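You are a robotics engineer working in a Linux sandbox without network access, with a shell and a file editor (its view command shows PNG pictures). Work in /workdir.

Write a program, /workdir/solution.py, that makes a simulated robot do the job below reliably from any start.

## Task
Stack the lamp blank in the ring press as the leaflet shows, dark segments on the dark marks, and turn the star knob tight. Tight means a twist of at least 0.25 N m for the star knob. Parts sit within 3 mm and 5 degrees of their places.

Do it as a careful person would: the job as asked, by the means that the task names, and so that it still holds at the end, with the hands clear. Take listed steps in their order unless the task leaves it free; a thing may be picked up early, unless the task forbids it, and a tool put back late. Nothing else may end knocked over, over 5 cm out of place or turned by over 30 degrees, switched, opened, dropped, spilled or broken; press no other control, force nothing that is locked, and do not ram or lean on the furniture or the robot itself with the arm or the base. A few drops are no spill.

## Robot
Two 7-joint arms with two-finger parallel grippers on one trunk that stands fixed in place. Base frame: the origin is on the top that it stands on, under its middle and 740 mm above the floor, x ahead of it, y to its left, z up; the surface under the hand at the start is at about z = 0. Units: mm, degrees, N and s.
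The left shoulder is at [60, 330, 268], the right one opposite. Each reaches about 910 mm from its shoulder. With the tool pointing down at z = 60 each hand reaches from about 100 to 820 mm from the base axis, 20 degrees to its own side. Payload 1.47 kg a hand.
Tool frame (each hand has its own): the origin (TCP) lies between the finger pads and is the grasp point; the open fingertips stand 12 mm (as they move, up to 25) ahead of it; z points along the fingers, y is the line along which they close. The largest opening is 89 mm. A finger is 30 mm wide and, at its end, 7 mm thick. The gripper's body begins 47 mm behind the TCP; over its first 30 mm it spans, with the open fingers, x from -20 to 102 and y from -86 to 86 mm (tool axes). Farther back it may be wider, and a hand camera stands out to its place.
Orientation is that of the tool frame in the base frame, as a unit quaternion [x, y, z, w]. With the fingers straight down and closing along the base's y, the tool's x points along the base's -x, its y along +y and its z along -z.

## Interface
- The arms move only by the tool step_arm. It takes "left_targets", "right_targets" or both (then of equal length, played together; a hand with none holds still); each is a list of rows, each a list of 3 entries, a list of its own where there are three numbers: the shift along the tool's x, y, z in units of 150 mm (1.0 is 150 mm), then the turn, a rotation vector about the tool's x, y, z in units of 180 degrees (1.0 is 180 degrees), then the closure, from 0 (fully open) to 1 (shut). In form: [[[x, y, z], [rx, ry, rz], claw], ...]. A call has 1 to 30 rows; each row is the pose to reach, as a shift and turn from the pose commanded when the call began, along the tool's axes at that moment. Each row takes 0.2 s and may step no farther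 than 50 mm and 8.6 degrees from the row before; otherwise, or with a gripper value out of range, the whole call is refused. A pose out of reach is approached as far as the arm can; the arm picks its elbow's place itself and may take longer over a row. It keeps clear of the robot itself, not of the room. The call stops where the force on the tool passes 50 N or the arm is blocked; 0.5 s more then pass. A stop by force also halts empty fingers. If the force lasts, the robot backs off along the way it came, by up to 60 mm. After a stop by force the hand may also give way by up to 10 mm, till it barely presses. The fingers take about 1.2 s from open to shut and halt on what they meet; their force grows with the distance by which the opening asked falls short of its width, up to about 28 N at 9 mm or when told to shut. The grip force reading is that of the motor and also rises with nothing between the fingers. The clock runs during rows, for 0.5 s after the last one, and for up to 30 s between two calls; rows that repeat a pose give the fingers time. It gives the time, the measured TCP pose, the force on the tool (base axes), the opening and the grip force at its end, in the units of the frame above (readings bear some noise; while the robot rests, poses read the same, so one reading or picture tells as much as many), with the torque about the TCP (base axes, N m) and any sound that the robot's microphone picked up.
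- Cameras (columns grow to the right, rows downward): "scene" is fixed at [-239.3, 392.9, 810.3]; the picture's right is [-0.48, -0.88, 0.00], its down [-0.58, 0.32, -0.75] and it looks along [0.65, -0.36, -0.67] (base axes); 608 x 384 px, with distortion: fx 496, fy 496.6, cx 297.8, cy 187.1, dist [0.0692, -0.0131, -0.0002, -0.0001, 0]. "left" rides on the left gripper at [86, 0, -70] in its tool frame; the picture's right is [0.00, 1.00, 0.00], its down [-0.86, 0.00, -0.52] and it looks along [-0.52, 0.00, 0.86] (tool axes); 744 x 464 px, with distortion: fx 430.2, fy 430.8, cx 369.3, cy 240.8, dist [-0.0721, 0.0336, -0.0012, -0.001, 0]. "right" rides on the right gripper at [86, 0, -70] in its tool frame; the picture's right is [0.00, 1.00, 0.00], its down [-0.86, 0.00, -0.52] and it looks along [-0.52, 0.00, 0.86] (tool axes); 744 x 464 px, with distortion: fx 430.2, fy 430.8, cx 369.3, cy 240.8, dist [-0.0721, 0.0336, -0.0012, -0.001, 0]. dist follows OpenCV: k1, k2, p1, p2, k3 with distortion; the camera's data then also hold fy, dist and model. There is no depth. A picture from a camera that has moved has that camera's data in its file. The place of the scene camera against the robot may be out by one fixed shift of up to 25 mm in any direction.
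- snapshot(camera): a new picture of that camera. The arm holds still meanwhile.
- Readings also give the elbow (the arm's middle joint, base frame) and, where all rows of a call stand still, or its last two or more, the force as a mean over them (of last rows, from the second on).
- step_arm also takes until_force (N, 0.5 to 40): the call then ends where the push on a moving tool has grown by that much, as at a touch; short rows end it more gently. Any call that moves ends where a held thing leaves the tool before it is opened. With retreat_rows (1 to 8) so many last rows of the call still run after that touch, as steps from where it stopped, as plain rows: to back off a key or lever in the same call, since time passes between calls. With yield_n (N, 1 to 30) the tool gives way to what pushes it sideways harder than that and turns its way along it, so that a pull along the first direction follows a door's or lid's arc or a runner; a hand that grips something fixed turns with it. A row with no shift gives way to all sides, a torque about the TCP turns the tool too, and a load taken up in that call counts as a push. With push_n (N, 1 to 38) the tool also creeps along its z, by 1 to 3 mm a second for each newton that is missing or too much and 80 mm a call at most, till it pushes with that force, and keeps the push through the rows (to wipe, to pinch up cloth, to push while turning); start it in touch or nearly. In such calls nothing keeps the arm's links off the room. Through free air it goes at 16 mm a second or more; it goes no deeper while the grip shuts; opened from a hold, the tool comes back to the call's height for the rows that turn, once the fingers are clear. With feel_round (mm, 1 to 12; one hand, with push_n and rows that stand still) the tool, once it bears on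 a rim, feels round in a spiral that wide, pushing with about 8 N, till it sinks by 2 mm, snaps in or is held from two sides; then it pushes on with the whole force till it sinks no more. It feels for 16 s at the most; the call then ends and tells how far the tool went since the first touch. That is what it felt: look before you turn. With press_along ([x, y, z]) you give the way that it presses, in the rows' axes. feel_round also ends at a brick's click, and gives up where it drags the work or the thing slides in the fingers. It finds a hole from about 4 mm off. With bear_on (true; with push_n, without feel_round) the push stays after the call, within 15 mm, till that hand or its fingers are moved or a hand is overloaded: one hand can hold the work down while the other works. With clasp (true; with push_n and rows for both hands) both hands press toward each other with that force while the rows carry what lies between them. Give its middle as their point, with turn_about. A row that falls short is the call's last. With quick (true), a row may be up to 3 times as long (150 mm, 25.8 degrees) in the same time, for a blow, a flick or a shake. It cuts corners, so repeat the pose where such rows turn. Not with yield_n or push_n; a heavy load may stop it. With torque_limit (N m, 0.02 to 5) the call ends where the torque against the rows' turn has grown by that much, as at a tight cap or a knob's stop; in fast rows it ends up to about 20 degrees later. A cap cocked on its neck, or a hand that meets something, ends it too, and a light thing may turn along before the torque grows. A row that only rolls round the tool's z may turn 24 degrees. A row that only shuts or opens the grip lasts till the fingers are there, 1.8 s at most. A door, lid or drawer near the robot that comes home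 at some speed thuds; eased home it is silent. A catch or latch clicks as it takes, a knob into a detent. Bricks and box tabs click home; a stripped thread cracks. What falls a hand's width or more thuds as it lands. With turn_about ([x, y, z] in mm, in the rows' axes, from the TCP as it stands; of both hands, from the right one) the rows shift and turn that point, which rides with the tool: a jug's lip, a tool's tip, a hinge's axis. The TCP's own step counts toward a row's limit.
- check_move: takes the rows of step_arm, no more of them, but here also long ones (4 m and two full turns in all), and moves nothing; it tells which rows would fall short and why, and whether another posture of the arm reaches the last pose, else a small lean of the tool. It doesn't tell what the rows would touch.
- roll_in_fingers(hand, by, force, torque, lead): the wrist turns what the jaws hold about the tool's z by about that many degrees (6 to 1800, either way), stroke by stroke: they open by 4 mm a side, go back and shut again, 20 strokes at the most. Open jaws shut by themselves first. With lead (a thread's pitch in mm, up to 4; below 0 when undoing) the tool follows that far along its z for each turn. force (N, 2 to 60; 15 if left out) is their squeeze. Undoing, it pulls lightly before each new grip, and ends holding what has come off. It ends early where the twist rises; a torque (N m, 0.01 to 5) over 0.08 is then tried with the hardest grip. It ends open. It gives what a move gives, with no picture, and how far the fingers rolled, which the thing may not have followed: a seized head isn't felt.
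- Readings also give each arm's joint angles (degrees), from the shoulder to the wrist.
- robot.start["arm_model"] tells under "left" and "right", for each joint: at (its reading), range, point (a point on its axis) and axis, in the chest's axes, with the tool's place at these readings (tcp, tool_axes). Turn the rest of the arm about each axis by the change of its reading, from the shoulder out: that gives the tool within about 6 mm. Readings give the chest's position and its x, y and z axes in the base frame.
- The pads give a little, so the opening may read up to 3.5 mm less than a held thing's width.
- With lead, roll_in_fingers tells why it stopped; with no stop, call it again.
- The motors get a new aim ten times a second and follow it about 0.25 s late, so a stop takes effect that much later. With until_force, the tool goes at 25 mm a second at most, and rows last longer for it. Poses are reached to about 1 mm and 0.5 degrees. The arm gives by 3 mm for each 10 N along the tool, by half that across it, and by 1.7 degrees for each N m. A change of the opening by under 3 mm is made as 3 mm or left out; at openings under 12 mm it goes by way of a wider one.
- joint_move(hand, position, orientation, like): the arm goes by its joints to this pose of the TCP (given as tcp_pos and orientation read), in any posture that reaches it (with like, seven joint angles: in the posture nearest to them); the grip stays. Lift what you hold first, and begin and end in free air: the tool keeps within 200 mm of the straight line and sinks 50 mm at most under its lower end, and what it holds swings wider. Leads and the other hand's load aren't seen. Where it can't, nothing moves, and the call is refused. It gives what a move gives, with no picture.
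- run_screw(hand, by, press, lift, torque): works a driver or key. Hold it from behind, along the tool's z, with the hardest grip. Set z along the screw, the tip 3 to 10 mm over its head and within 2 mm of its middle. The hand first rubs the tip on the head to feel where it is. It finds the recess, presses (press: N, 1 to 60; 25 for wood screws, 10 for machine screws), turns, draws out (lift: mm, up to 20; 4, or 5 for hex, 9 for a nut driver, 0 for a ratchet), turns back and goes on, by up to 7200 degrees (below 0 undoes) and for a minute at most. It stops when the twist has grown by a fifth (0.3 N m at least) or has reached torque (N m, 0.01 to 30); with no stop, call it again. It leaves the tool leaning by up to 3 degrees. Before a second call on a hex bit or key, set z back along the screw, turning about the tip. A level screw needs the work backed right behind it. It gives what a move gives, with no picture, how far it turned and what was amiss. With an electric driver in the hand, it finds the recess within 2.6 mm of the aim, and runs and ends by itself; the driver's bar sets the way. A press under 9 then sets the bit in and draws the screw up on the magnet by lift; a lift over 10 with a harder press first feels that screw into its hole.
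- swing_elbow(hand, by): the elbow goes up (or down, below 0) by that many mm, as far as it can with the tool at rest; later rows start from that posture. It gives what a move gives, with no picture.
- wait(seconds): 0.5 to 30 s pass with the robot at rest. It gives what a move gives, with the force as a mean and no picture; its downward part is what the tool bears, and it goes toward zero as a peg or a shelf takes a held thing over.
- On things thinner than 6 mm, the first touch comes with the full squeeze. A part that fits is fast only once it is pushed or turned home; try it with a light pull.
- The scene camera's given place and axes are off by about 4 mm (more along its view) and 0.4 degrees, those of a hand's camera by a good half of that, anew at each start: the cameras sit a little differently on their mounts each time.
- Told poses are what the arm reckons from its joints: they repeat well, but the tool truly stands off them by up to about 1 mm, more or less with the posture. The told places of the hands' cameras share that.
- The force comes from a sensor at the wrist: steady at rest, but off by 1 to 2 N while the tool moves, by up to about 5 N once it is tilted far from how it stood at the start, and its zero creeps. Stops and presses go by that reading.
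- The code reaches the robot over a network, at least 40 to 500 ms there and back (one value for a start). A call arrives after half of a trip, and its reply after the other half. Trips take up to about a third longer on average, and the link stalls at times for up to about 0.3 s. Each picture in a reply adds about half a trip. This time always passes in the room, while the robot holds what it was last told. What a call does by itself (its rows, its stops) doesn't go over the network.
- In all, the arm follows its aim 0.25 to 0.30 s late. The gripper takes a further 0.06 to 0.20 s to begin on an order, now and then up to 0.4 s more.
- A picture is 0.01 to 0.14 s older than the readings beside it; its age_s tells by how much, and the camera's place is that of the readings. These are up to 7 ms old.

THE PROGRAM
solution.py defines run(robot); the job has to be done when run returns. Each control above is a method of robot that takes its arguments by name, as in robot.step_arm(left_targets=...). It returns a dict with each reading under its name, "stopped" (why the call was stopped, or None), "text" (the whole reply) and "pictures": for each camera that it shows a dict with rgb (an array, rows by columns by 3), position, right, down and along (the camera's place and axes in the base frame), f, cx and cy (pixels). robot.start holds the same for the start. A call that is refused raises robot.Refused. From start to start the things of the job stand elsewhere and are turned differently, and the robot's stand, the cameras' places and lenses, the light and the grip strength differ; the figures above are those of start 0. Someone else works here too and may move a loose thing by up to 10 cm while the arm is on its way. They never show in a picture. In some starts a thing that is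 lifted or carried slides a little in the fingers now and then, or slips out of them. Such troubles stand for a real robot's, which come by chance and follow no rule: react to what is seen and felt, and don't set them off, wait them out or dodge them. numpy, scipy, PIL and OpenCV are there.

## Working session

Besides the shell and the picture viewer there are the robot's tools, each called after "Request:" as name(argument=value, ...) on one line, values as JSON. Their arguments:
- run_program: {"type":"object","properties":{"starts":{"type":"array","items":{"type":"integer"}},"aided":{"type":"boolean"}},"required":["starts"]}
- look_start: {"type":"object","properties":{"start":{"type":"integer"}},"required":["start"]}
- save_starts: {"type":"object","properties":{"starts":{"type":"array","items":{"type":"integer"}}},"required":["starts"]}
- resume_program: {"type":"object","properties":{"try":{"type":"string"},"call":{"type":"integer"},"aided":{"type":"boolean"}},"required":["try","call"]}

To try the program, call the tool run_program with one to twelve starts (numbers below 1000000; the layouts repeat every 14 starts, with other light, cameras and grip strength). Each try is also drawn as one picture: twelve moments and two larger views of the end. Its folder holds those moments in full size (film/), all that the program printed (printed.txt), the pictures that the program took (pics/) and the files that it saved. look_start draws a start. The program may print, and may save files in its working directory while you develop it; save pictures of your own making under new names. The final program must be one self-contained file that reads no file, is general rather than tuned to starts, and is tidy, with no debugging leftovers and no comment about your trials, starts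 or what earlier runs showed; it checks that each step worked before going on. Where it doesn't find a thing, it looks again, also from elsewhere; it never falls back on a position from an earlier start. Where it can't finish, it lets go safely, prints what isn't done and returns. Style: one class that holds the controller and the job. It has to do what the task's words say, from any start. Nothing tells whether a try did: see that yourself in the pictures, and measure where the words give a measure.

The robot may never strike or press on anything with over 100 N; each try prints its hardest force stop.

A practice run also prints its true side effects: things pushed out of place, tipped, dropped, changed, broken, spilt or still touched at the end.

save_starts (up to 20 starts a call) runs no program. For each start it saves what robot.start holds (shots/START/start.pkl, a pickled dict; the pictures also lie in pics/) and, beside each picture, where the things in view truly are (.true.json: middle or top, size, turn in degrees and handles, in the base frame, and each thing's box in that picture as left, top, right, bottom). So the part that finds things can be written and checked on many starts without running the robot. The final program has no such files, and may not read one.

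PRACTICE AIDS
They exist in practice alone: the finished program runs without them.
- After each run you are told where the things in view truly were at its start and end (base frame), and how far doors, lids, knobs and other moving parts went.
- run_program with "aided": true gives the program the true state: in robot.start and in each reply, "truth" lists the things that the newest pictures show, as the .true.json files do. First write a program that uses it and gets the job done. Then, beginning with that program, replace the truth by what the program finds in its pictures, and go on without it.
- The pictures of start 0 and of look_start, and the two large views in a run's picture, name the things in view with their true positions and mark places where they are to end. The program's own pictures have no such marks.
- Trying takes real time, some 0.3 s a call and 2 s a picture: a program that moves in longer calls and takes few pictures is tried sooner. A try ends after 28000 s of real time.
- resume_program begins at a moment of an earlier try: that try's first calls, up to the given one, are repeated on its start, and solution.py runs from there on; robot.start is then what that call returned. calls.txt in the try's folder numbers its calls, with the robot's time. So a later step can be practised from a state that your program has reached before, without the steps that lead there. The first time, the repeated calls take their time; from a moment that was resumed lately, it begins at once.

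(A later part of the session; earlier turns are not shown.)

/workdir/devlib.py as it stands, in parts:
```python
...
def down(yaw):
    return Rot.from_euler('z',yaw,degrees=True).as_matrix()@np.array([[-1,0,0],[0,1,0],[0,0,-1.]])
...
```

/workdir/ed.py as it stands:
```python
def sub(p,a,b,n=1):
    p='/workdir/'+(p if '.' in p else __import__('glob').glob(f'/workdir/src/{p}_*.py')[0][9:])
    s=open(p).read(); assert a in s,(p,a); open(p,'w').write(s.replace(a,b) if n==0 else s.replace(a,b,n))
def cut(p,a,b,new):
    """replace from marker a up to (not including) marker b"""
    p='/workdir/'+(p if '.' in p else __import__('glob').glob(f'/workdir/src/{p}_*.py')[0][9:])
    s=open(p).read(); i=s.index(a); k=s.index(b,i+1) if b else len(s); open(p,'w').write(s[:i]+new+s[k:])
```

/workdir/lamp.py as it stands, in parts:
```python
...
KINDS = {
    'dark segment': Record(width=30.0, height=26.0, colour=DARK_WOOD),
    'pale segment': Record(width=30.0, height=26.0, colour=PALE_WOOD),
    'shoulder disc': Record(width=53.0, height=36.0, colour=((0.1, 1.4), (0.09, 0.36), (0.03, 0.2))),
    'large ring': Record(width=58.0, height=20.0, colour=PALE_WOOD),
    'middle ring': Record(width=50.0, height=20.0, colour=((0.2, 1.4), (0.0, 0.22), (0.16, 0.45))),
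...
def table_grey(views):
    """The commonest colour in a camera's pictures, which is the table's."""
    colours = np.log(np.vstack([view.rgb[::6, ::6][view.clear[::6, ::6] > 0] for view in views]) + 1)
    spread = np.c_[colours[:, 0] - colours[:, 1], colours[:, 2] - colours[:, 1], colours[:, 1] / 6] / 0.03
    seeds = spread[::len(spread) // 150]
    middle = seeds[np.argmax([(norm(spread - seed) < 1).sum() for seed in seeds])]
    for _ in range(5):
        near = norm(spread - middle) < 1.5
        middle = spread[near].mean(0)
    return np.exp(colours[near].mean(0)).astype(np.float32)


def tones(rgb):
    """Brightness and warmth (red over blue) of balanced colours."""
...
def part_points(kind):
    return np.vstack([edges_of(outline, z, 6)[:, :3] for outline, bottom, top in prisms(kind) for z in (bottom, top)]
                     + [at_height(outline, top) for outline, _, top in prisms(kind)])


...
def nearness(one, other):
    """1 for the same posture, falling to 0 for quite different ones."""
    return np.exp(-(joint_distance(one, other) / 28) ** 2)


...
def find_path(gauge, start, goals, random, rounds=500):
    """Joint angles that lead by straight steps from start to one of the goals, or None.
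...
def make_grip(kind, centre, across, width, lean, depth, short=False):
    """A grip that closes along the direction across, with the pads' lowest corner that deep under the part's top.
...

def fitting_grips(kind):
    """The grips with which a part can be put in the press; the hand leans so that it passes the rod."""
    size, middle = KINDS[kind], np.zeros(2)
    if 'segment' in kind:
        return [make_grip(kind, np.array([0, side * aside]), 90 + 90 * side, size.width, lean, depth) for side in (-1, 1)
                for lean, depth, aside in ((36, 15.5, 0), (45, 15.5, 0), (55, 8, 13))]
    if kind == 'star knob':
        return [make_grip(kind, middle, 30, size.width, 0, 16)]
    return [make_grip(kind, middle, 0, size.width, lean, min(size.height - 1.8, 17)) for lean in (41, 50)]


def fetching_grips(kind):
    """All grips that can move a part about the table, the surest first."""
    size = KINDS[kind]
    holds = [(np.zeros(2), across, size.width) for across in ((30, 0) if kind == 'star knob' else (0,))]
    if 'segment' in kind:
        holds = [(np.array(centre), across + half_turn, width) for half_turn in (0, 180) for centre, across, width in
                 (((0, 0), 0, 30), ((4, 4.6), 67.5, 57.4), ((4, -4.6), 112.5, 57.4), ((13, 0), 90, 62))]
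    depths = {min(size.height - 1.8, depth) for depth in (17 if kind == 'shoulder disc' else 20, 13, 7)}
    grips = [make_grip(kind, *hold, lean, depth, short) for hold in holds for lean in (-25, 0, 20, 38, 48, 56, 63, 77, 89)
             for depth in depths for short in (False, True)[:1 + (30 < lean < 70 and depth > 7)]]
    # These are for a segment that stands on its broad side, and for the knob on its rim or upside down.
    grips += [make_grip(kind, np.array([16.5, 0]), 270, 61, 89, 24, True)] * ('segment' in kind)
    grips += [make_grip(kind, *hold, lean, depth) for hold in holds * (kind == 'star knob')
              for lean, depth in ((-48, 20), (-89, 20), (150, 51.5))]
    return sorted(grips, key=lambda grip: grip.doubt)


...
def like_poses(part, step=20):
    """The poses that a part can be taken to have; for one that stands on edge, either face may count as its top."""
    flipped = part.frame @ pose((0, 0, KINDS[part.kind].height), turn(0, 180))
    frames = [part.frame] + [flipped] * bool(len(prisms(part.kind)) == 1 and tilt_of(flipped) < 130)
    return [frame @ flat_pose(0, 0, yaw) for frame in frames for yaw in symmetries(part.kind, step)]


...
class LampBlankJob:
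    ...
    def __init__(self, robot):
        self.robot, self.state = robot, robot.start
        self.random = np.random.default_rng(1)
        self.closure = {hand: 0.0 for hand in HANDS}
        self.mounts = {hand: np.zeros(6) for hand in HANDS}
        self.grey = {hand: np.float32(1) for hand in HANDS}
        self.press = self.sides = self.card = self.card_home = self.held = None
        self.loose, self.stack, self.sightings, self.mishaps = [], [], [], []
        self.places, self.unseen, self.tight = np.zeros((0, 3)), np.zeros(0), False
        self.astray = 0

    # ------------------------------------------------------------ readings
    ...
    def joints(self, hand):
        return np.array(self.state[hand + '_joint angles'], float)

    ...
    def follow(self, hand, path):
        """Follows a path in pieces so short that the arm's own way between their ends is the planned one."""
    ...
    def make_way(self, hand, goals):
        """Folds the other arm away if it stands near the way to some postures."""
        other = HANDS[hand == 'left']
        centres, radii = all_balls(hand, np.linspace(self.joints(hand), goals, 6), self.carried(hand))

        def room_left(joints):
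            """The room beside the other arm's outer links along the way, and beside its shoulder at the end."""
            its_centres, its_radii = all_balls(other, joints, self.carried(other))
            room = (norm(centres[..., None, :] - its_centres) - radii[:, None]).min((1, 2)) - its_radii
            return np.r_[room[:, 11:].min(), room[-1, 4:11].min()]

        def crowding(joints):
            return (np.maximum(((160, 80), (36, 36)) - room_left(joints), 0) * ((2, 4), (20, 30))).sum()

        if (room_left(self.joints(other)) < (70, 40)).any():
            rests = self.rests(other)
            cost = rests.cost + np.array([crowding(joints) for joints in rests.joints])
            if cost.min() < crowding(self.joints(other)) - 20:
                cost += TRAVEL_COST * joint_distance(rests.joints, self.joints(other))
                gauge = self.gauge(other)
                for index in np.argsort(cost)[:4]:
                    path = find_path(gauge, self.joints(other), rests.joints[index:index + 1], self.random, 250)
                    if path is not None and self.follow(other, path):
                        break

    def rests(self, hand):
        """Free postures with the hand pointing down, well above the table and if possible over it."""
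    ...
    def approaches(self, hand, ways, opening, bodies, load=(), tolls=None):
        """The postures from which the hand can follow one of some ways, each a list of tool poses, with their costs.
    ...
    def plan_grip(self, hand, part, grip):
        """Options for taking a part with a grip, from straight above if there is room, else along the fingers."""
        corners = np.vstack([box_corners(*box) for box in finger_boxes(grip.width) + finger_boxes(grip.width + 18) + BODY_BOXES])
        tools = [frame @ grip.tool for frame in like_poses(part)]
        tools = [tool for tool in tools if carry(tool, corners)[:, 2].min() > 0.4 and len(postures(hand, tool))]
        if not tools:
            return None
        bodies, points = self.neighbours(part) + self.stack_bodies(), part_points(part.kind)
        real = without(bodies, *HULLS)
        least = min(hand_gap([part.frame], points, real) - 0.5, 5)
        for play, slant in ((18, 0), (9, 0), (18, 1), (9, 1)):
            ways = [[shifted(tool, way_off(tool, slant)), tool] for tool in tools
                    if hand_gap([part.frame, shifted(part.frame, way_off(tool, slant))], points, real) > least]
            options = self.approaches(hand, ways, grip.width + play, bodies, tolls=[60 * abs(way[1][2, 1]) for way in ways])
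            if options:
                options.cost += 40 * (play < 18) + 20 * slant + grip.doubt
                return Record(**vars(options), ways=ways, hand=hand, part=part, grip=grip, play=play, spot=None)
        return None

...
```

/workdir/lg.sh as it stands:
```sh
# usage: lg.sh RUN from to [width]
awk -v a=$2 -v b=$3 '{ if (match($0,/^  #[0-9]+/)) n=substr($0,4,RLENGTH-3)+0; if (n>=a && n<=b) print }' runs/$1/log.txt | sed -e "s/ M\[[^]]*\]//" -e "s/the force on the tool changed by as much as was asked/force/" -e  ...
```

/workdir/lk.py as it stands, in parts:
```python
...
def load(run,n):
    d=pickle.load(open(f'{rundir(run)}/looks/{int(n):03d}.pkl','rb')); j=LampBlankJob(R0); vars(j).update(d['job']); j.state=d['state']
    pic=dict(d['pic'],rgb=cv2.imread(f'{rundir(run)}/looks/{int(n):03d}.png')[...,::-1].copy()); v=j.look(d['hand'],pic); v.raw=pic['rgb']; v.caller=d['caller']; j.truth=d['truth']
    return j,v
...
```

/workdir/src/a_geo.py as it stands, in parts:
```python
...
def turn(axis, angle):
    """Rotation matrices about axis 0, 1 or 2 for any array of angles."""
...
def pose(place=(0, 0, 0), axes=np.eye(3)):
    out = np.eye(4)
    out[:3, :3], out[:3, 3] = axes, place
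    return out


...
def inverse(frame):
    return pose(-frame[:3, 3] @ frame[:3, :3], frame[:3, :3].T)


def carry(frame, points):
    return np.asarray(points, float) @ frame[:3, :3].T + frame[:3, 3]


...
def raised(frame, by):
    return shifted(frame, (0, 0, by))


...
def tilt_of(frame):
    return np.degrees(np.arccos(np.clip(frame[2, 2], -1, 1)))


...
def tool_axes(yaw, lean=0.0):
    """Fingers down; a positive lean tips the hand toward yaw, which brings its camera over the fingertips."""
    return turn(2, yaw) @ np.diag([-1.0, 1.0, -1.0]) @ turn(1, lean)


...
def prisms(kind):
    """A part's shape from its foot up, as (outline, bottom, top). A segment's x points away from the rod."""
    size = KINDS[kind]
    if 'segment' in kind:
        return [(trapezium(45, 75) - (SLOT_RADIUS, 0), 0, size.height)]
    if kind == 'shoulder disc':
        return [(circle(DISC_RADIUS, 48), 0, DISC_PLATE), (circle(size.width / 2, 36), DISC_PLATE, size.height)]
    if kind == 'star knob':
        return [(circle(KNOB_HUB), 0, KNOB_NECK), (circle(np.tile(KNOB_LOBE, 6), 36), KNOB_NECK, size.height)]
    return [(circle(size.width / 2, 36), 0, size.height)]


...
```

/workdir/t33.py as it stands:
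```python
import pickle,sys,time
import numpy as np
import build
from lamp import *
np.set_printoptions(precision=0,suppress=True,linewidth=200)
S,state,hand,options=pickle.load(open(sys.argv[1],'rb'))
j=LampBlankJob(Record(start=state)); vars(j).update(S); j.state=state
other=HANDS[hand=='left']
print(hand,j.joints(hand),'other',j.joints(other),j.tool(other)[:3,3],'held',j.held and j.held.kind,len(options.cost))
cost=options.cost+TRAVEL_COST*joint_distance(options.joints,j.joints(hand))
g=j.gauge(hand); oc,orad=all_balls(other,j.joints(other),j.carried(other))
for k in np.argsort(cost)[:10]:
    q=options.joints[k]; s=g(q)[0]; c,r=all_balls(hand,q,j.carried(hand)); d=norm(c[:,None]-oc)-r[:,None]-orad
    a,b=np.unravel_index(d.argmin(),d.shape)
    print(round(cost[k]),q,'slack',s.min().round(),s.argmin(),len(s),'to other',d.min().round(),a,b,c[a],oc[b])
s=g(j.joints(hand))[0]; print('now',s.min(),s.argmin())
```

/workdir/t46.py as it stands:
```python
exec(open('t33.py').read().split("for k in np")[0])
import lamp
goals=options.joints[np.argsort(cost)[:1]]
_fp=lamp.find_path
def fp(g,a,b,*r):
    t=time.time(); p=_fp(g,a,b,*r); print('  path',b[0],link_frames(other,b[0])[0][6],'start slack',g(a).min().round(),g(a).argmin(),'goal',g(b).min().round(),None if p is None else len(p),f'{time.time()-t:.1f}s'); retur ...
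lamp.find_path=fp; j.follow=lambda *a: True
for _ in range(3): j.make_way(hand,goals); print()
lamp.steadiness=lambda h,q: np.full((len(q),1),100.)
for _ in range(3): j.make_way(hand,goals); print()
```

```bash
cd /workdir && cat > /tmp/e3.py <<'E'
from ed import *
sub('e','''def fitting_grips(kind):''','''def face_grip(kind, lean, later):
    """A grip on the flat faces of a segment that stands on its broad side. If the hand then leans far enough
    the other way, the segment is put down on an end, from where the usual grips lay it flat."""
    standing, width = pose((-13, 0, 15), turn(1, 90)), KINDS[kind].height
    rest = pose(axes=tool_axes(-90, later) @ tool_axes(-90, lean).T) @ standing
    return Record(tool=inverse(standing) @ make_grip(kind, np.zeros(2), 0, width, lean, width - 3).tool, width=width, lean=lean,
                  doubt=150 + 200 * (later == lean), rest=raised(rest, -carry(rest, part_points(kind))[:, 2].min()))


def fitting_grips(kind):''')
sub('e','''    # These are for a segment that stands on its broad side, and for the knob on its rim or upside down.
    grips += [make_grip(kind, np.array([16.5, 0]), 270, 61, 89, 24, True)] * ('segment' in kind)
    grips += [make_grip(kind, *hold, lean, depth) for hold in holds * (kind == 'star knob')
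              for lean, depth in ((-48, 20), (-89, 20), (150, 51.5))]
''','''    if 'segment' in kind:
        grips += [face_grip(kind, *leans) for leans in ((-22, 62), (62, -22), (0, 0), (28, 28), (52, 52))]
    if kind == 'star knob':  # These take it on its rim or upside down.
        grips += [make_grip(kind, *hold, lean, depth) for hold in holds for lean, depth in ((-48, 20), (-89, 20), (150, 51.5))]
''')
sub('f','''                for index in np.argsort(cost)[:4]:
                    path = find_path(gauge, self.joints(other), rests.joints[index:index + 1], self.random, 250)
                    if path is not None and self.follow(other, path):
                        break
''','''                for _ in range(5):
                    rest = rests.joints[np.argmin(cost)]
                    path = find_path(gauge, self.joints(other), rest[None], self.random, 250)
                    if path is not None and self.follow(other, path):
                        break
                    cost += 200 * nearness(rests.joints, rest) ** 0.1
''')
E
PYTHONPATH=.:$PYTHONPATH python3 /tmp/e3.py && python3 t46.py runs/045_start112/travel377.pkl | head -16; cat t29.py
```

```text
left [ 94.  19.  -5. 121. -47.  58. 132.] other [102. -14. -41.  94.  -2.  81. 102.] [319.  63. 459.] held small ring 360
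  path [111. -15.  33. 127.   0.  59. 102.] [-289.  -66.  258.] start slack 28.0 429 goal 18.0 None 2.1s
  path [-152.    9.  -46.  104.    0.   89.  102.] [-341. -197.  254.] start slack 28.0 429 goal 1.0 None 3.7s
  path [111. -15.  33. 127.   0.  59. 102.] [-289.  -66.  258.] start slack 28.0 429 goal 18.0 None 2.1s
  path [146.   5.   1.  86.   0.  90. 102.] [-358.  -64.  380.] start slack 28.0 429 goal 7.0 None 2.0s
  path [-152.    9.  -46.  104.    0.   89.  102.] [-341. -197.  254.] start slack 28.0 429 goal 1.0 None 3.1s

  path [115. -13.  48.  82.   0. 126. 102.] [-242. -271.  478.] start slack 28.0 429 goal 18.0 None 2.1s
  path [-50. -20.  39.  76.   0. 129. 102.] [ 334. -328.  536.] start slack 28.0 429 goal 4.0 None 2.8s
  path [-153.    2.  -42.   74.    0.  125.  102.] [-287. -242.  462.] start slack 28.0 429 goal 3.0 None 3.5s
  path [132. -15.  24. 120.   0. 100. 102.] [-205. -206.  291.] start slack 28.0 429 goal 6.0 None 2.2s
  path [ 66.  -5. -44.  83.   0.  83. 102.] [ 532. -148.  493.] start slack 28.0 429 goal 11.0 2 0.0s

  path [118. -13.  35.  79.   0. 132. 102.] [-198. -233.  505.] start slack 28.0 429 goal 22.0 None 2.1s
  path [-133.   15.  -47.   92.    0.   97.  102.] [-387. -343.  290.] start slack 28.0 429 goal 5.0 None 3.6s
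  path [102. -16.  38. 134.   0.  49. 102.] [-267.  -35.  226.] start slack 28.0 429 goal 13.0 None 2.1s
"""planning for strays in resting poses"""
from t9 import *
rng=np.random.default_rng(int(sys.argv[1]))
def rest(kind,up,xy,yaw,z=0):
    up=np.array(up,float)/norm(up); A=turn(2,yaw)@turn(1,-np.degrees(np.arccos(up[2])))@turn(2,-np.degrees(np.arctan2(up[1],up[0])))
    F=pose((*xy,0),A); return raised(F,z-carry(F,part_points(kind))[:,2].min())
cases=[('dark segment',(1,0,0)),('dark segment',(-1,0,0)),('dark segment',(.383,-.924,0)),('dark segment',(.3,.3,1)),('star knob',(.65,.1,.75)),('star knob',(0,0,-1)),('star knob',(1,0,0)),('large ring',(1,0,0)),('small ring',(.5,0,1)),('washer',(.4,0,1)),('shoulder disc',(.2,0,1))]
for kind,up in cases:
  for k in (0,5):
    j,r=job_for(k); j.places=j.open_places(); j.unseen=0*j.places[:,0]
    for q in ORDER[:ORDER.index(kind)]:
        j.stack.append(Record(kind=q,frame=j.seats(q)[0]))
    j.loose=[p for p in j.loose if p.kind in j.missing()[1:] and p.kind!=kind]
    while True:
        xy=j.press[:2,3]+rng.uniform(-300,300,2); F=rest(kind,up,xy,rng.uniform(0,360))
        if hand_gap([F],part_points(kind),j.neighbours())>10: break
    part=Record(kind=kind,frame=F); j.loose.append(part); t=time.time(); plan=j.plan_transfer([part])
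    print(kind,up,k,xy.round(),None if plan is None else f'{plan.hand} lean{plan.grip.lean} w{plan.grip.width} d{plan.grip.doubt:.0f} c{plan.total:.0f} rest{tilt_of(plan.grip.rest):.0f} down{-plan.ways[plan.index[0]][1][2,2]:.2f} y{plan.ways[plan.index[0]][1][2,1]:.2f}',f'{time.time()-t:.0f}s',flush=True)
```

```bash
cd /workdir && sed -i 's/cost += 200 \* nearness(rests.joints, rest) \*\* 0.1/cost += 800 * nearness(rests.joints, rest) ** 0.2/' src/f_job.py && python3 t46.py runs/045_start112/travel377.pkl | head -16; sed -e "s/^cases=.*/cases=[('dark segment',(-1,0,0))]*5/" t29.py > t47.py; python3 t47.py 1; mkdir -p st; cp runs/045_start113/states/192.pkl st/192.pkl; echo '{"state":"/workdir/st/192.pkl","stop":6,"stuck":20}' > conf.json; sed -n 188,194p runs/045_start113/calls.txt | cut -c1-120
```

```text
left [ 94.  19.  -5. 121. -47.  58. 132.] other [102. -14. -41.  94.  -2.  81. 102.] [319.  63. 459.] held small ring 360
  path [111. -15.  33. 127.   0.  59. 102.] [-289.  -66.  258.] start slack 28.0 429 goal 18.0 None 1.6s
  path [-152.    9.  -46.  104.    0.   89.  102.] [-341. -197.  254.] start slack 28.0 429 goal 1.0 None 2.5s
  path [148.  30.   3.  77.   0.  57. 102.] [-532.    5.  254.] start slack 28.0 429 goal 6.0 None 1.5s
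  path [ 65.  -3. -45. 134.   0.  37. 102.] [ 505. -169.  166.] start slack 28.0 429 goal 9.0 2 0.0s

  path [118. -14.  24. 110.   0.  97. 102.] [-212. -117.  341.] start slack 28.0 429 goal 20.0 None 1.7s
  path [-42.  -2.  39. 101.   0.  62. 102.] [ 604. -359.  370.] start slack 28.0 429 goal -3.0 None 2.0s
  path [-137.    4.  -46.   88.    0.   83.  102.] [-454. -307.  400.] start slack 28.0 429 goal 14.0 None 2.7s
  path [ 64.   5. -49.  84.   0.  89. 102.] [ 540. -195.  412.] start slack 28.0 429 goal 8.0 2 0.0s

  path [118.  -7.  48. 100.   0.  97. 102.] [-330. -245.  354.] start slack 28.0 429 goal 30.0 None 1.4s
  path [-138.    9.  -37.   91.    0.   92.  102.] [-405. -377.  322.] start slack 28.0 429 goal 3.0 None 2.3s
  path [ 67.  -3. -45.  72.   0.  98. 102.] [ 490. -164.  524.] start slack 28.0 429 goal 12.0 2 0.0s

  path [128. -11.  41.  71.   0. 144. 102.] [-175. -316.  536.] start slack 28.0 429 goal 12.0 None 1.6s
dark segment (-1, 0, 0) 0 [468. 325.] left lean62 w26.0 d150 c236 rest90 down0.47 y-0.00 4s
dark segment (-1, 0, 0) 5 [126. 207.] right lean62 w26.0 d150 c325 rest90 down0.47 y0.00 6s
dark segment (-1, 0, 0) 0 [359. 228.] left lean62 w26.0 d150 c246 rest90 down0.47 y-0.00 5s
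dark segment (-1, 0, 0) 5 [232. -88.] left lean-22 w26.0 d150 c217 rest90 down0.93 y-0.00 4s
dark segment (-1, 0, 0) 0 [329.  46.] None 4s
dark segment (-1, 0, 0) 5 [687. 189.] left lean-22 w26.0 d150 c221 rest90 down0.93 y0.00 5s
dark segment (-1, 0, 0) 0 [627. 122.] left lean62 w26.0 d150 c277 rest90 down0.47 y0.00 4s
dark segment (-1, 0, 0) 5 [134.  72.] right lean62 w26.0 d150 c311 rest90 down0.47 y-0.00 5s
dark segment (-1, 0, 0) 0 [250. 246.] right lean62 w26.0 d150 c317 rest90 down0.47 y0.00 6s
dark segment (-1, 0, 0) 5 [ 225. -196.] left lean-22 w26.0 d150 c219 rest90 down0.93 y-0.00 5s
188 382.7 s step_arm
189 385.6 s step_arm
190 387.1 s step_arm
191 388.7 s step_arm
192 390.6 s step_arm
193 393.4 s joint_move
194 393.5 s snapshot
```

```bash
cd /workdir && cat > /tmp/e4.py <<'E'
from ed import *
cut('e','def face_grip(','def fitting_grips(','''def face_grip(kind, lean, later, height):
    """A grip on the flat faces of a segment that stands on its broad side, with the pads down to a height.
    If the hand later leans the other way, it puts the segment on an end, from where the usual grips lay it flat."""
    standing, width = pose((-13, 0, 15), turn(1, 90)), KINDS[kind].height
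    tool = inverse(standing) @ make_grip(kind, np.zeros(2), 0, width, lean, width - height).tool
    rest = pose(axes=tool_axes(-90, later) @ tool_axes(-90, lean).T) @ standing
    return Record(tool=tool, width=width, lean=lean, doubt=140 + 4 * height + 200 * (later == lean),
                  rest=raised(rest, -carry(rest, part_points(kind))[:, 2].min()))


''')
sub('e','''        grips += [face_grip(kind, *leans) for leans in ((-22, 62), (62, -22), (0, 0), (28, 28), (52, 52))]''','''        grips += [face_grip(kind, *leans, height) for height in (3, PLATE_TOP + 3)
                  for leans in ((-22, 62), (62, -22), (0, 0), (28, 28), (52, 52))]''')
E
PYTHONPATH=.:$PYTHONPATH python3 /tmp/e4.py && python3 t47.py 1 | sed -n 4,6p; grep -n "def face_grip" -B3 -A14 src/e_plan.py
```

```text
dark segment (-1, 0, 0) 5 [232. -88.] left lean-22 w26.0 d152 c219 rest90 down0.93 y-0.00 5s
dark segment (-1, 0, 0) 0 [329.  46.] left lean62 w26.0 d224 c324 rest90 down0.47 y0.00 6s
dark segment (-1, 0, 0) 5 [687. 189.] left lean-22 w26.0 d152 c223 rest90 down0.93 y0.00 4s
224-                  lean=lean, doubt=doubt, rest=raised(rest, -carry(rest, corners)[:, 2].min()))
225-
226-
227:def face_grip(kind, lean, later, height):
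228-    """A grip on the flat faces of a segment that stands on its broad side, with the pads down to a height.
229-    If the hand later leans the other way, it puts the segment on an end, from where the usual grips lay it flat."""
230-    standing, width = pose((-13, 0, 15), turn(1, 90)), KINDS[kind].height
231-    tool = inverse(standing) @ make_grip(kind, np.zeros(2), 0, width, lean, width - height).tool
232-    rest = pose(axes=tool_axes(-90, later) @ tool_axes(-90, lean).T) @ standing
233-    return Record(tool=tool, width=width, lean=lean, doubt=140 + 4 * height + 200 * (later == lean),
234-                  rest=raised(rest, -carry(rest, part_points(kind))[:, 2].min()))
235-
236-
237-def fitting_grips(kind):
238-    """The grips with which a part can be put in the press; the hand leans so that it passes the rod."""
239-    size, middle = KINDS[kind], np.zeros(2)
240-    if 'segment' in kind:
241-        return [make_grip(kind, np.array([0, side * aside]), 90 + 90 * side, size.width, lean, depth) for side in (-1, 1)
```

Request:
resume_program(try="045_start113", call=192, aided=true)

```text
start 113: the program ran to its end; ended at 636 s after 123 calls; force stops 0; side effects: none; picture: runs/046_start113/film.png
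truly, at the start (base frame, mm): dark segment middle [213.0, -369.0, 13.0], turned -159.0 degrees; pale segment middle [40.0, -450.0, 13.0], turned -45.0 degrees; dark segment middle [200.0, 58.0, 13.0], turned -143.0 degrees; pale segment middle [332.0, -221.0, 13.0], turned 87.0 degrees; pale segment middle [254.0, -578.0, 13.0], turned -174.0 degrees; dark segment middle [75.0, 220.0, 13.0], turned -138.0 degrees; pale segment middle [16.0, -622.0, 13.0], turned -16.0 degrees; shoulder disc middle [399.0, 143.0, 18.0], turned 142.0 degrees; large neck ring middle [324.0, -332.0, 10.0], turned 177.0 degrees; middle neck ring middle [142.0, -457.0, 10.0], turned 176.0 degrees; small neck ring middle [177.0, -542.0, 10.0], turned 127.0 degrees; thick washer middle [287.0, -453.0, 5.0], turned 175.0 degrees; star knob middle [217.0, 257.0, 15.0], turned 67.0 degrees
truly, at the end (base frame, mm): dark segment middle [195.0, -131.0, 31.0], turned 180.0 degrees; pale segment middle [40.0, -450.0, 13.0], turned -45.0 degrees; dark segment middle [135.0, -191.0, 31.0], turned -90.0 degrees; pale segment middle [332.0, -221.0, 13.0], turned 87.0 degrees; dark segment middle [255.0, -189.0, 31.0], turned 90.0 degrees; pale segment middle [237.0, -232.0, 31.0], turned -135.0 degrees; dark segment middle [195.0, -250.0, 31.0], turned 0.0 degrees; pale segment middle [238.0, -147.0, 31.0], turned 135.0 degrees; shoulder disc middle [399.0, 143.0, 18.0], turned 142.0 degrees; large neck ring middle [324.0, -332.0, 10.0], turned 177.0 degrees; middle neck ring middle [142.0, -457.0, 10.0], turned 176.0 degrees; small neck ring middle [177.0, -542.0, 10.0], turned 127.0 degrees; thick washer middle [287.0, -453.0, 5.0], turned 175.0 degrees; star knob middle [217.0, 257.0,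 15.0], turned 67.0 degrees; leaflet middle [543.0, -403.0, 133.0], turned -110.0 degrees
stack 6 real 474
```

```bash
cd /workdir && echo '{}' > conf.json; python3 ev.py 046; bash lg.sh 046_start113 200 275 170 | grep -v "joint\|  upd\|look"
```

```text
046_start113 s4#0 search; s4#202 ex:pale(254.6,-560.5,15.8 y7.3 t89.8) [20s]; s4#202 fetch; s4#235 search; s4#247 ex:pale(223.8,120.6,15.0 y-45.6 t89.9) [29s]; s4#247 fetch; s6#315 END stack 6 real 474s
 find_stray pale segment views3 score 0.90 (254.6,-560.5,15.8 y7.3 t89.8) c [ 254.4 -547.5   15.8] true [254.0, -547.0, 15.0] yaw90 tilt90
 examine[pale segment [view]] -> pale segment(254.6,-560.5,15.8 y7.3 t89.8) [20s]
 note[pale segment(254.6,-560.5,15.8 y7.3 t89.8)] -> None
 search -> None [24s]
=== state 202 stack 4 loose 10 unseen 392
 plan -> plan[right pale segment(254.6,-560.5,15.8 y7.3 t89.8) lean62 w26.0 play18 c384 spot(210.0,60.0,0.0 y0.0)] [5s]
pick(plan[right pale segment(254.6,-560.5,15.8 y7.3 t89.8) lean62 w26.0 play18 c384 spot(210.0,60.0,0.0 y0.0)]) real267
  #203 t422 step_ r 1  p[ 188.8 -507.3  167.2] F[ 0.   0.  -0.2] op43.7 g0.1  
  #208 t428 step_ r 1  p[ 241.4 -547.7   86.4] F[-0.1 -1.   0.2] op43.7 g0.0  
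  #209 t430 step_ r 10 {uf6} p[ 241.6 -548.    46.4] F[ 0.1 -1.   0.1] op43.7 g0.1  
  #210 t432 step_ r 1  p[ 241.8 -547.7   46.5] F[ 0.  -1.   0.1] op26.0 g27.8  
  #211 t434 step_ r 6  p[ 242.3 -548.   108.3] F[ 0.  -1.  -0.4] op26.0 g28.2  
 pick -> True [14s]
 carry_to[(210.0,60.0,0.0 y0.0)] -> [(197.0,74.9,94.5 y-90.0 t90.0) (197.0,74.9,32.5 y-90.0 t90.0)] [26s]
  #231 t465 step_ r 13 {uf8.0} p[210.8 104.6  58.4] F[ 0.  -0.2 -0.5] op26.0 g27.8  
  #232 t468 step_ r 23 {uf4.0} p[211.  104.9  50.6] F[-0.4 -0.2  0.4] op26.0 g28.0 STOP stopped in row 10: force 
 touch_down[right (210.5,104.3,47.4 y90.0 t158.1)] -> 3.17 [5s]
  #233 t470 step_ r 1  p[210.3 104.6  50.8] F[-0.2  0.1 -0.2] op38.1 g0.1  
  #234 t471 step_ r 5  p[210.  104.  109.1] F[ 0.  -0.3 -0.4] op38.1 g0.0  
 suspect[[210.  104.  109.1] 200] -> None
  #235 t473 step_ r 1  p[210.  104.2 109.6] F[ 0.1 -0.3 -0.4] op59.9 g0.0  
 lose[right] -> None
=== state 235 stack 4 loose 9 unseen 809
search(pale segment) real316
  new pale segment(211.7,121.8,0.0 y-179.7) true [212.0, 121.0, 15.0] yaw0 tilt90
 find_stray pale segment views1 score 0.95 (219.5,119.7,14.9 y8.1 t74.9) c [206.9 119.6  18.3] true [212.0, 121.0, 15.0] yaw0 tilt90
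 find_stray pale segment views2 score 0.91 (197.8,120.4,15.2 y-26.4 t90.4) c [210.8 120.5  15.1] true [212.0, 121.0, 15.0] yaw0 tilt90
 find_stray pale segment views3 score 0.88 (197.8,120.5,15.1 y-45.6 t90.1) c [210.8 120.5  15.1] true [212.0, 121.0, 15.0] yaw0 tilt90
 examine[pale segment [view]] -> pale segment(223.8,120.6,15.0 y-45.6 t89.9) [29s]
 note[pale segment(223.8,120.6,15.0 y-45.6 t89.9)] -> None
 search -> None [37s]
=== state 247 stack 4 loose 10 unseen 408
 plan -> plan[right pale segment(223.8,120.6,15.0 y-45.6 t89.9) lean56 w62 play18 c161 spot(210.0,60.0,0.0 y0.0)] [5s]
pick(plan[right pale segment(223.8,120.6,15.0 y-45.6 t89.9) lean56 w62 play18 c161 spot(210.0,60.0,0.0 y0.0)]) real358
  #248 t514 step_ r 1  p[237.6 191.8 166.6] F[ 0.   0.1 -0.4] op80.1 g0.0  
  #251 t518 step_ r 1  p[228.7 119.4  69.2] F[ 0.3  0.3 -0.5] op80.1 g0.2  
  #252 t521 step_ r 11 {uf6} p[227.8 121.7  29. ] F[ 0.   0.5 -0.3] op80.1 g0.2  
  #253 t523 step_ r 1  p[227. 121.  29.] F[ 0.2  0.3 -0.1] op61.3 g28.1  
  #254 t524 step_ r 6  p[227.5 120.5  90.7] F[ 0.   0.3 -0.6] op61.3 g27.9  
 fit_hold change [-0.1  0.  -0.1 -0.  -0.   0. ] world (198.4,120.1,76.7 y137.2 t89.9) true [212.0, 120.0, 77.0] yaw0 tilt90
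 pick -> True [15s]
 carry_to[(210.0,60.0,0.0 y0.0)] -> [(210.0,60.0,62.0 y0.0) (210.0,60.0,0.0 y0.0)] [7s]
 fit_hold change [ 0.2  0.   0.2 -0.   0.   0. ] world (210.2,60.1,62.7 y-0.0 t0.1) true [211.0, 60.0, 75.0] yaw-180 tilt180
  #260 t538 step_ r 13 {uf8.0} p[223.8  59.8  39.7] F[ 0.   0.3 -0.5] op61.3 g27.6  
  #261 t541 step_ r 23 {uf4.0} p[224.6  60.1  29.7] F[ 0.3  0.3 -0.1] op61.3 g28.0 STOP stopped in row 12: force 
 touch_down[right (224.5,60.0,29.1 y180.0 t123.9)] -> 0.61 [6s]
  #262 t542 step_ r 1  p[224.6  60.   29.6] F[ 0.2  0.4 -0.4] op73.6 g0.1  
  #263 t544 step_ r 6  p[224.1  59.8  91.3] F[ 0.3  0.6 -0.9] op73.6 g0.2  
=== state 263 stack 4 loose 10 unseen 381
 plan -> plan[right pale segment(210.3,60.2,0.0 y-0.0) lean36 w30.0 play18 c79 spotNone] [4s]
pick(plan[right pale segment(210.3,60.2,0.0 y-0.0) lean36 w30.0 play18 c79 spotNone]) real394
  #264 t550 step_ r 1  p[224.   59.8  91.3] F[ 0.2  0.4 -0.7] op47.6 g0.1  
  #269 t560 step_ r 1  p[209.3  67.2  79.6] F[-0.4  0.6 -0.2] op47.6 g0.1  
  #270 t563 step_ r 11 {uf6} p[210.4  67.   39.1] F[-0.3  0.4 -0.5] op47.6 g0.1  
  #271 t565 step_ r 1  p[210.3  67.2  39.4] F[-0.4  0.3  0. ] op30.0 g28.2  
  #272 t566 step_ r 6  p[210.1  68.1 101.6] F[-0.3  0.3 -0.9] op30.0 g28.1  
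 fit_hold change [ 0.   0.1  0.  -0.  -0.   0. ] world (209.8,60.6,62.2 y-0.4 t0.4) true [211.0, 60.0, 75.0] yaw-180 tilt180
 pick -> True [16s]
put_in() real410
```

```bash
cd /workdir
python3 - <<'E'
import glob,re,pickle
D=pickle.load(open('/workdir/runs/045_start113/looks/194.pkl','rb')); T=D['truth']; T=T['things'] if isinstance(T,dict) else T
print([t for t in T if t['tilt']>50])
for f in sorted(glob.glob('/workdir/runs/0[2-4]*/log.txt')):
    L=open(f).read().split('\n'); kind=None
    if any('CHAOS' in l for l in L): continue
    for i,l in enumerate(L):
        m=re.match(r'pick\(plan\[(\w+) (\w+ \w+|\w+)',l)
        if m: kind=m[2]
        if 'left the tool' in l:
            nxt=[x for x in L[i:i+40] if x.startswith(' find_stray')]
            print(f[14:28],kind,l[2:60].split('F[')[0],'|',nxt[0][nxt[0].index('true'):] if nxt and 'true' in nxt[0] else '')
E
```

```text
[{'name': 'pale segment', 'centre': [254.0, -547.0, 15.0], 'size': [62.0, 30.0, 26.0], 'yaw': -180.0, 'tilt': 90, 'foot_top_z': [0.0, 30.0]}]
024_start9/log dark segment #123 t205 step_ l 6  p[511.5 260.8  82.9]  | 
026_start29/lo dark segment #175 t338 joint l  dq14 p[144.2 -78.7 186.6]  | 
026_start37/lo middle ring #314 t566 joint l  dq4 p[451.8  99.2 201.1]  | 
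026_start38/lo dark segment #118 t189 step_ l 6  p[ 151.  -143.4   88.7]  | 
029_start42/lo pale segment #296 t462 step_ l 6  p[112.2 -44.9  88.2]  | 
029_start43/lo pale segment #422 t704 step_ r 6  p[451.2 -68.2  98.8]  | 
029_start49/lo dark segment #81 t147 joint l  dq21 p[ 261.2 -156.3  110. ]  | 
029_start49/lo star knob #401 t783 step_ l 6  p[138.5   1.9  97.8]  | 
034_start3/log None #22 t44 step_ r 10  p[531.7 -42.7 243.7]  | 
035_start3/log None #22 t45 step_ r 11  p[531.2 -43.8 238.9]  | 
037_start79/lo washer #358 t689 step_ l 6  p[181.5 155.6  91.8]  | true [176.0, 153.0, 5.0] yaw-131 tilt0
037_start81/lo washer #375 t739 step_ l 6  p[ 328.3 -129.8   91.6]  | true [332.0, -131.0, 5.0] yaw89 tilt0
039_start99/lo dark segment #64 t161 joint l  dq2 p[ 252.9 -152.1  124.5]  | true [254.0, -175.0, 38.0] yaw135 tilt0
039_start99/lo star knob #527 t1010 joint r  dq21 p[235.3 175.9 106.8]  | true [118.0, 216.0, 15.0] yaw26 tilt180
045_start113/l pale segment #191 t389 step_ r 6  p[ 262.6 -576.9   93.2]  | true [254.0, -547.0, 15.0] yaw90 tilt90
045_start113/l pale segment #229 t475 step_ r 6  p[ 255.3 -554.5   51.7]  | true [255.0, -548.0, 15.0] yaw90 tilt90
045_start113/l pale segment #264 t557 step_ r 5  p[ 220.  -591.    73.6]  | true [221.0, -584.0, 15.0] yaw95 tilt90
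045_start113/l pale segment #282 t596 step_ r 6  p[ 220.4 -579.5   54.9]  | true [221.0, -585.0, 15.0] yaw95 tilt90
045_start120/l washer #411 t790 step_ r 6  p[357.   93.6  84.2]  | true [352.0, 98.0, 5.0] yaw-47 tilt0
045_start121/l dark segment #83 t140 step_ r 2  p[525.1  46.8 102.4]  | true [518.0, 66.0, 36.0] yaw15 tilt107
045_start121/l shoulder disc #304 t533 step_ r 6  p[699.  -76.7 107.3]  | true [703.0, -77.0, 18.0] yaw-14 tilt0
```

```bash
cd /workdir && cat > /tmp/e5.py <<'E'
from ed import *
sub('f','''        self.astray = 0
''','''        self.astray, self.let_go_at = 0, np.eye(4)
''')
sub('f','''        tools = [frame @ grip.tool for frame in like_poses(part)]
        tools = [tool for tool in tools if''','''        tools = [frame @ grip.tool for frame in like_poses(part)]
        tools = [tool for tool in tools if''')
sub('f','''            options = self.approaches(hand, ways, grip.width + play, bodies, tolls=[60 * abs(way[1][2, 1]) for way in ways])
''','''            tolls = [60 * abs(tool[2, 1]) + 120 * (tilt_of(inverse(part.frame @ grip.tool) @ tool) > 1) * ('segment' in part.kind)
                     for _, tool in ways]
            options = self.approaches(hand, ways, grip.width + play, bodies, tolls=tolls)
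''')
E
grep -n "lose(" src/*.py dev.py | cut -c1-140
```

```text
src/g_work.py:252:            self.lose(hand, grip.width + plan.play)
src/g_work.py:260:            return self.lose(self.held.hand)
src/g_work.py:266:    def lose(self, hand, opening=60):
src/g_work.py:380:            self.lose(self.held.hand)
src/g_work.py:438:            return self.lose(hand)
dev.py:150:                s.set_jaws(h,held.width+25); s.lift_to(h,s.tool(h)[2,3]+HOVER); s.lose(h); return None
dev.py:151:            if not s.holds(): s.lose(h); return None
```

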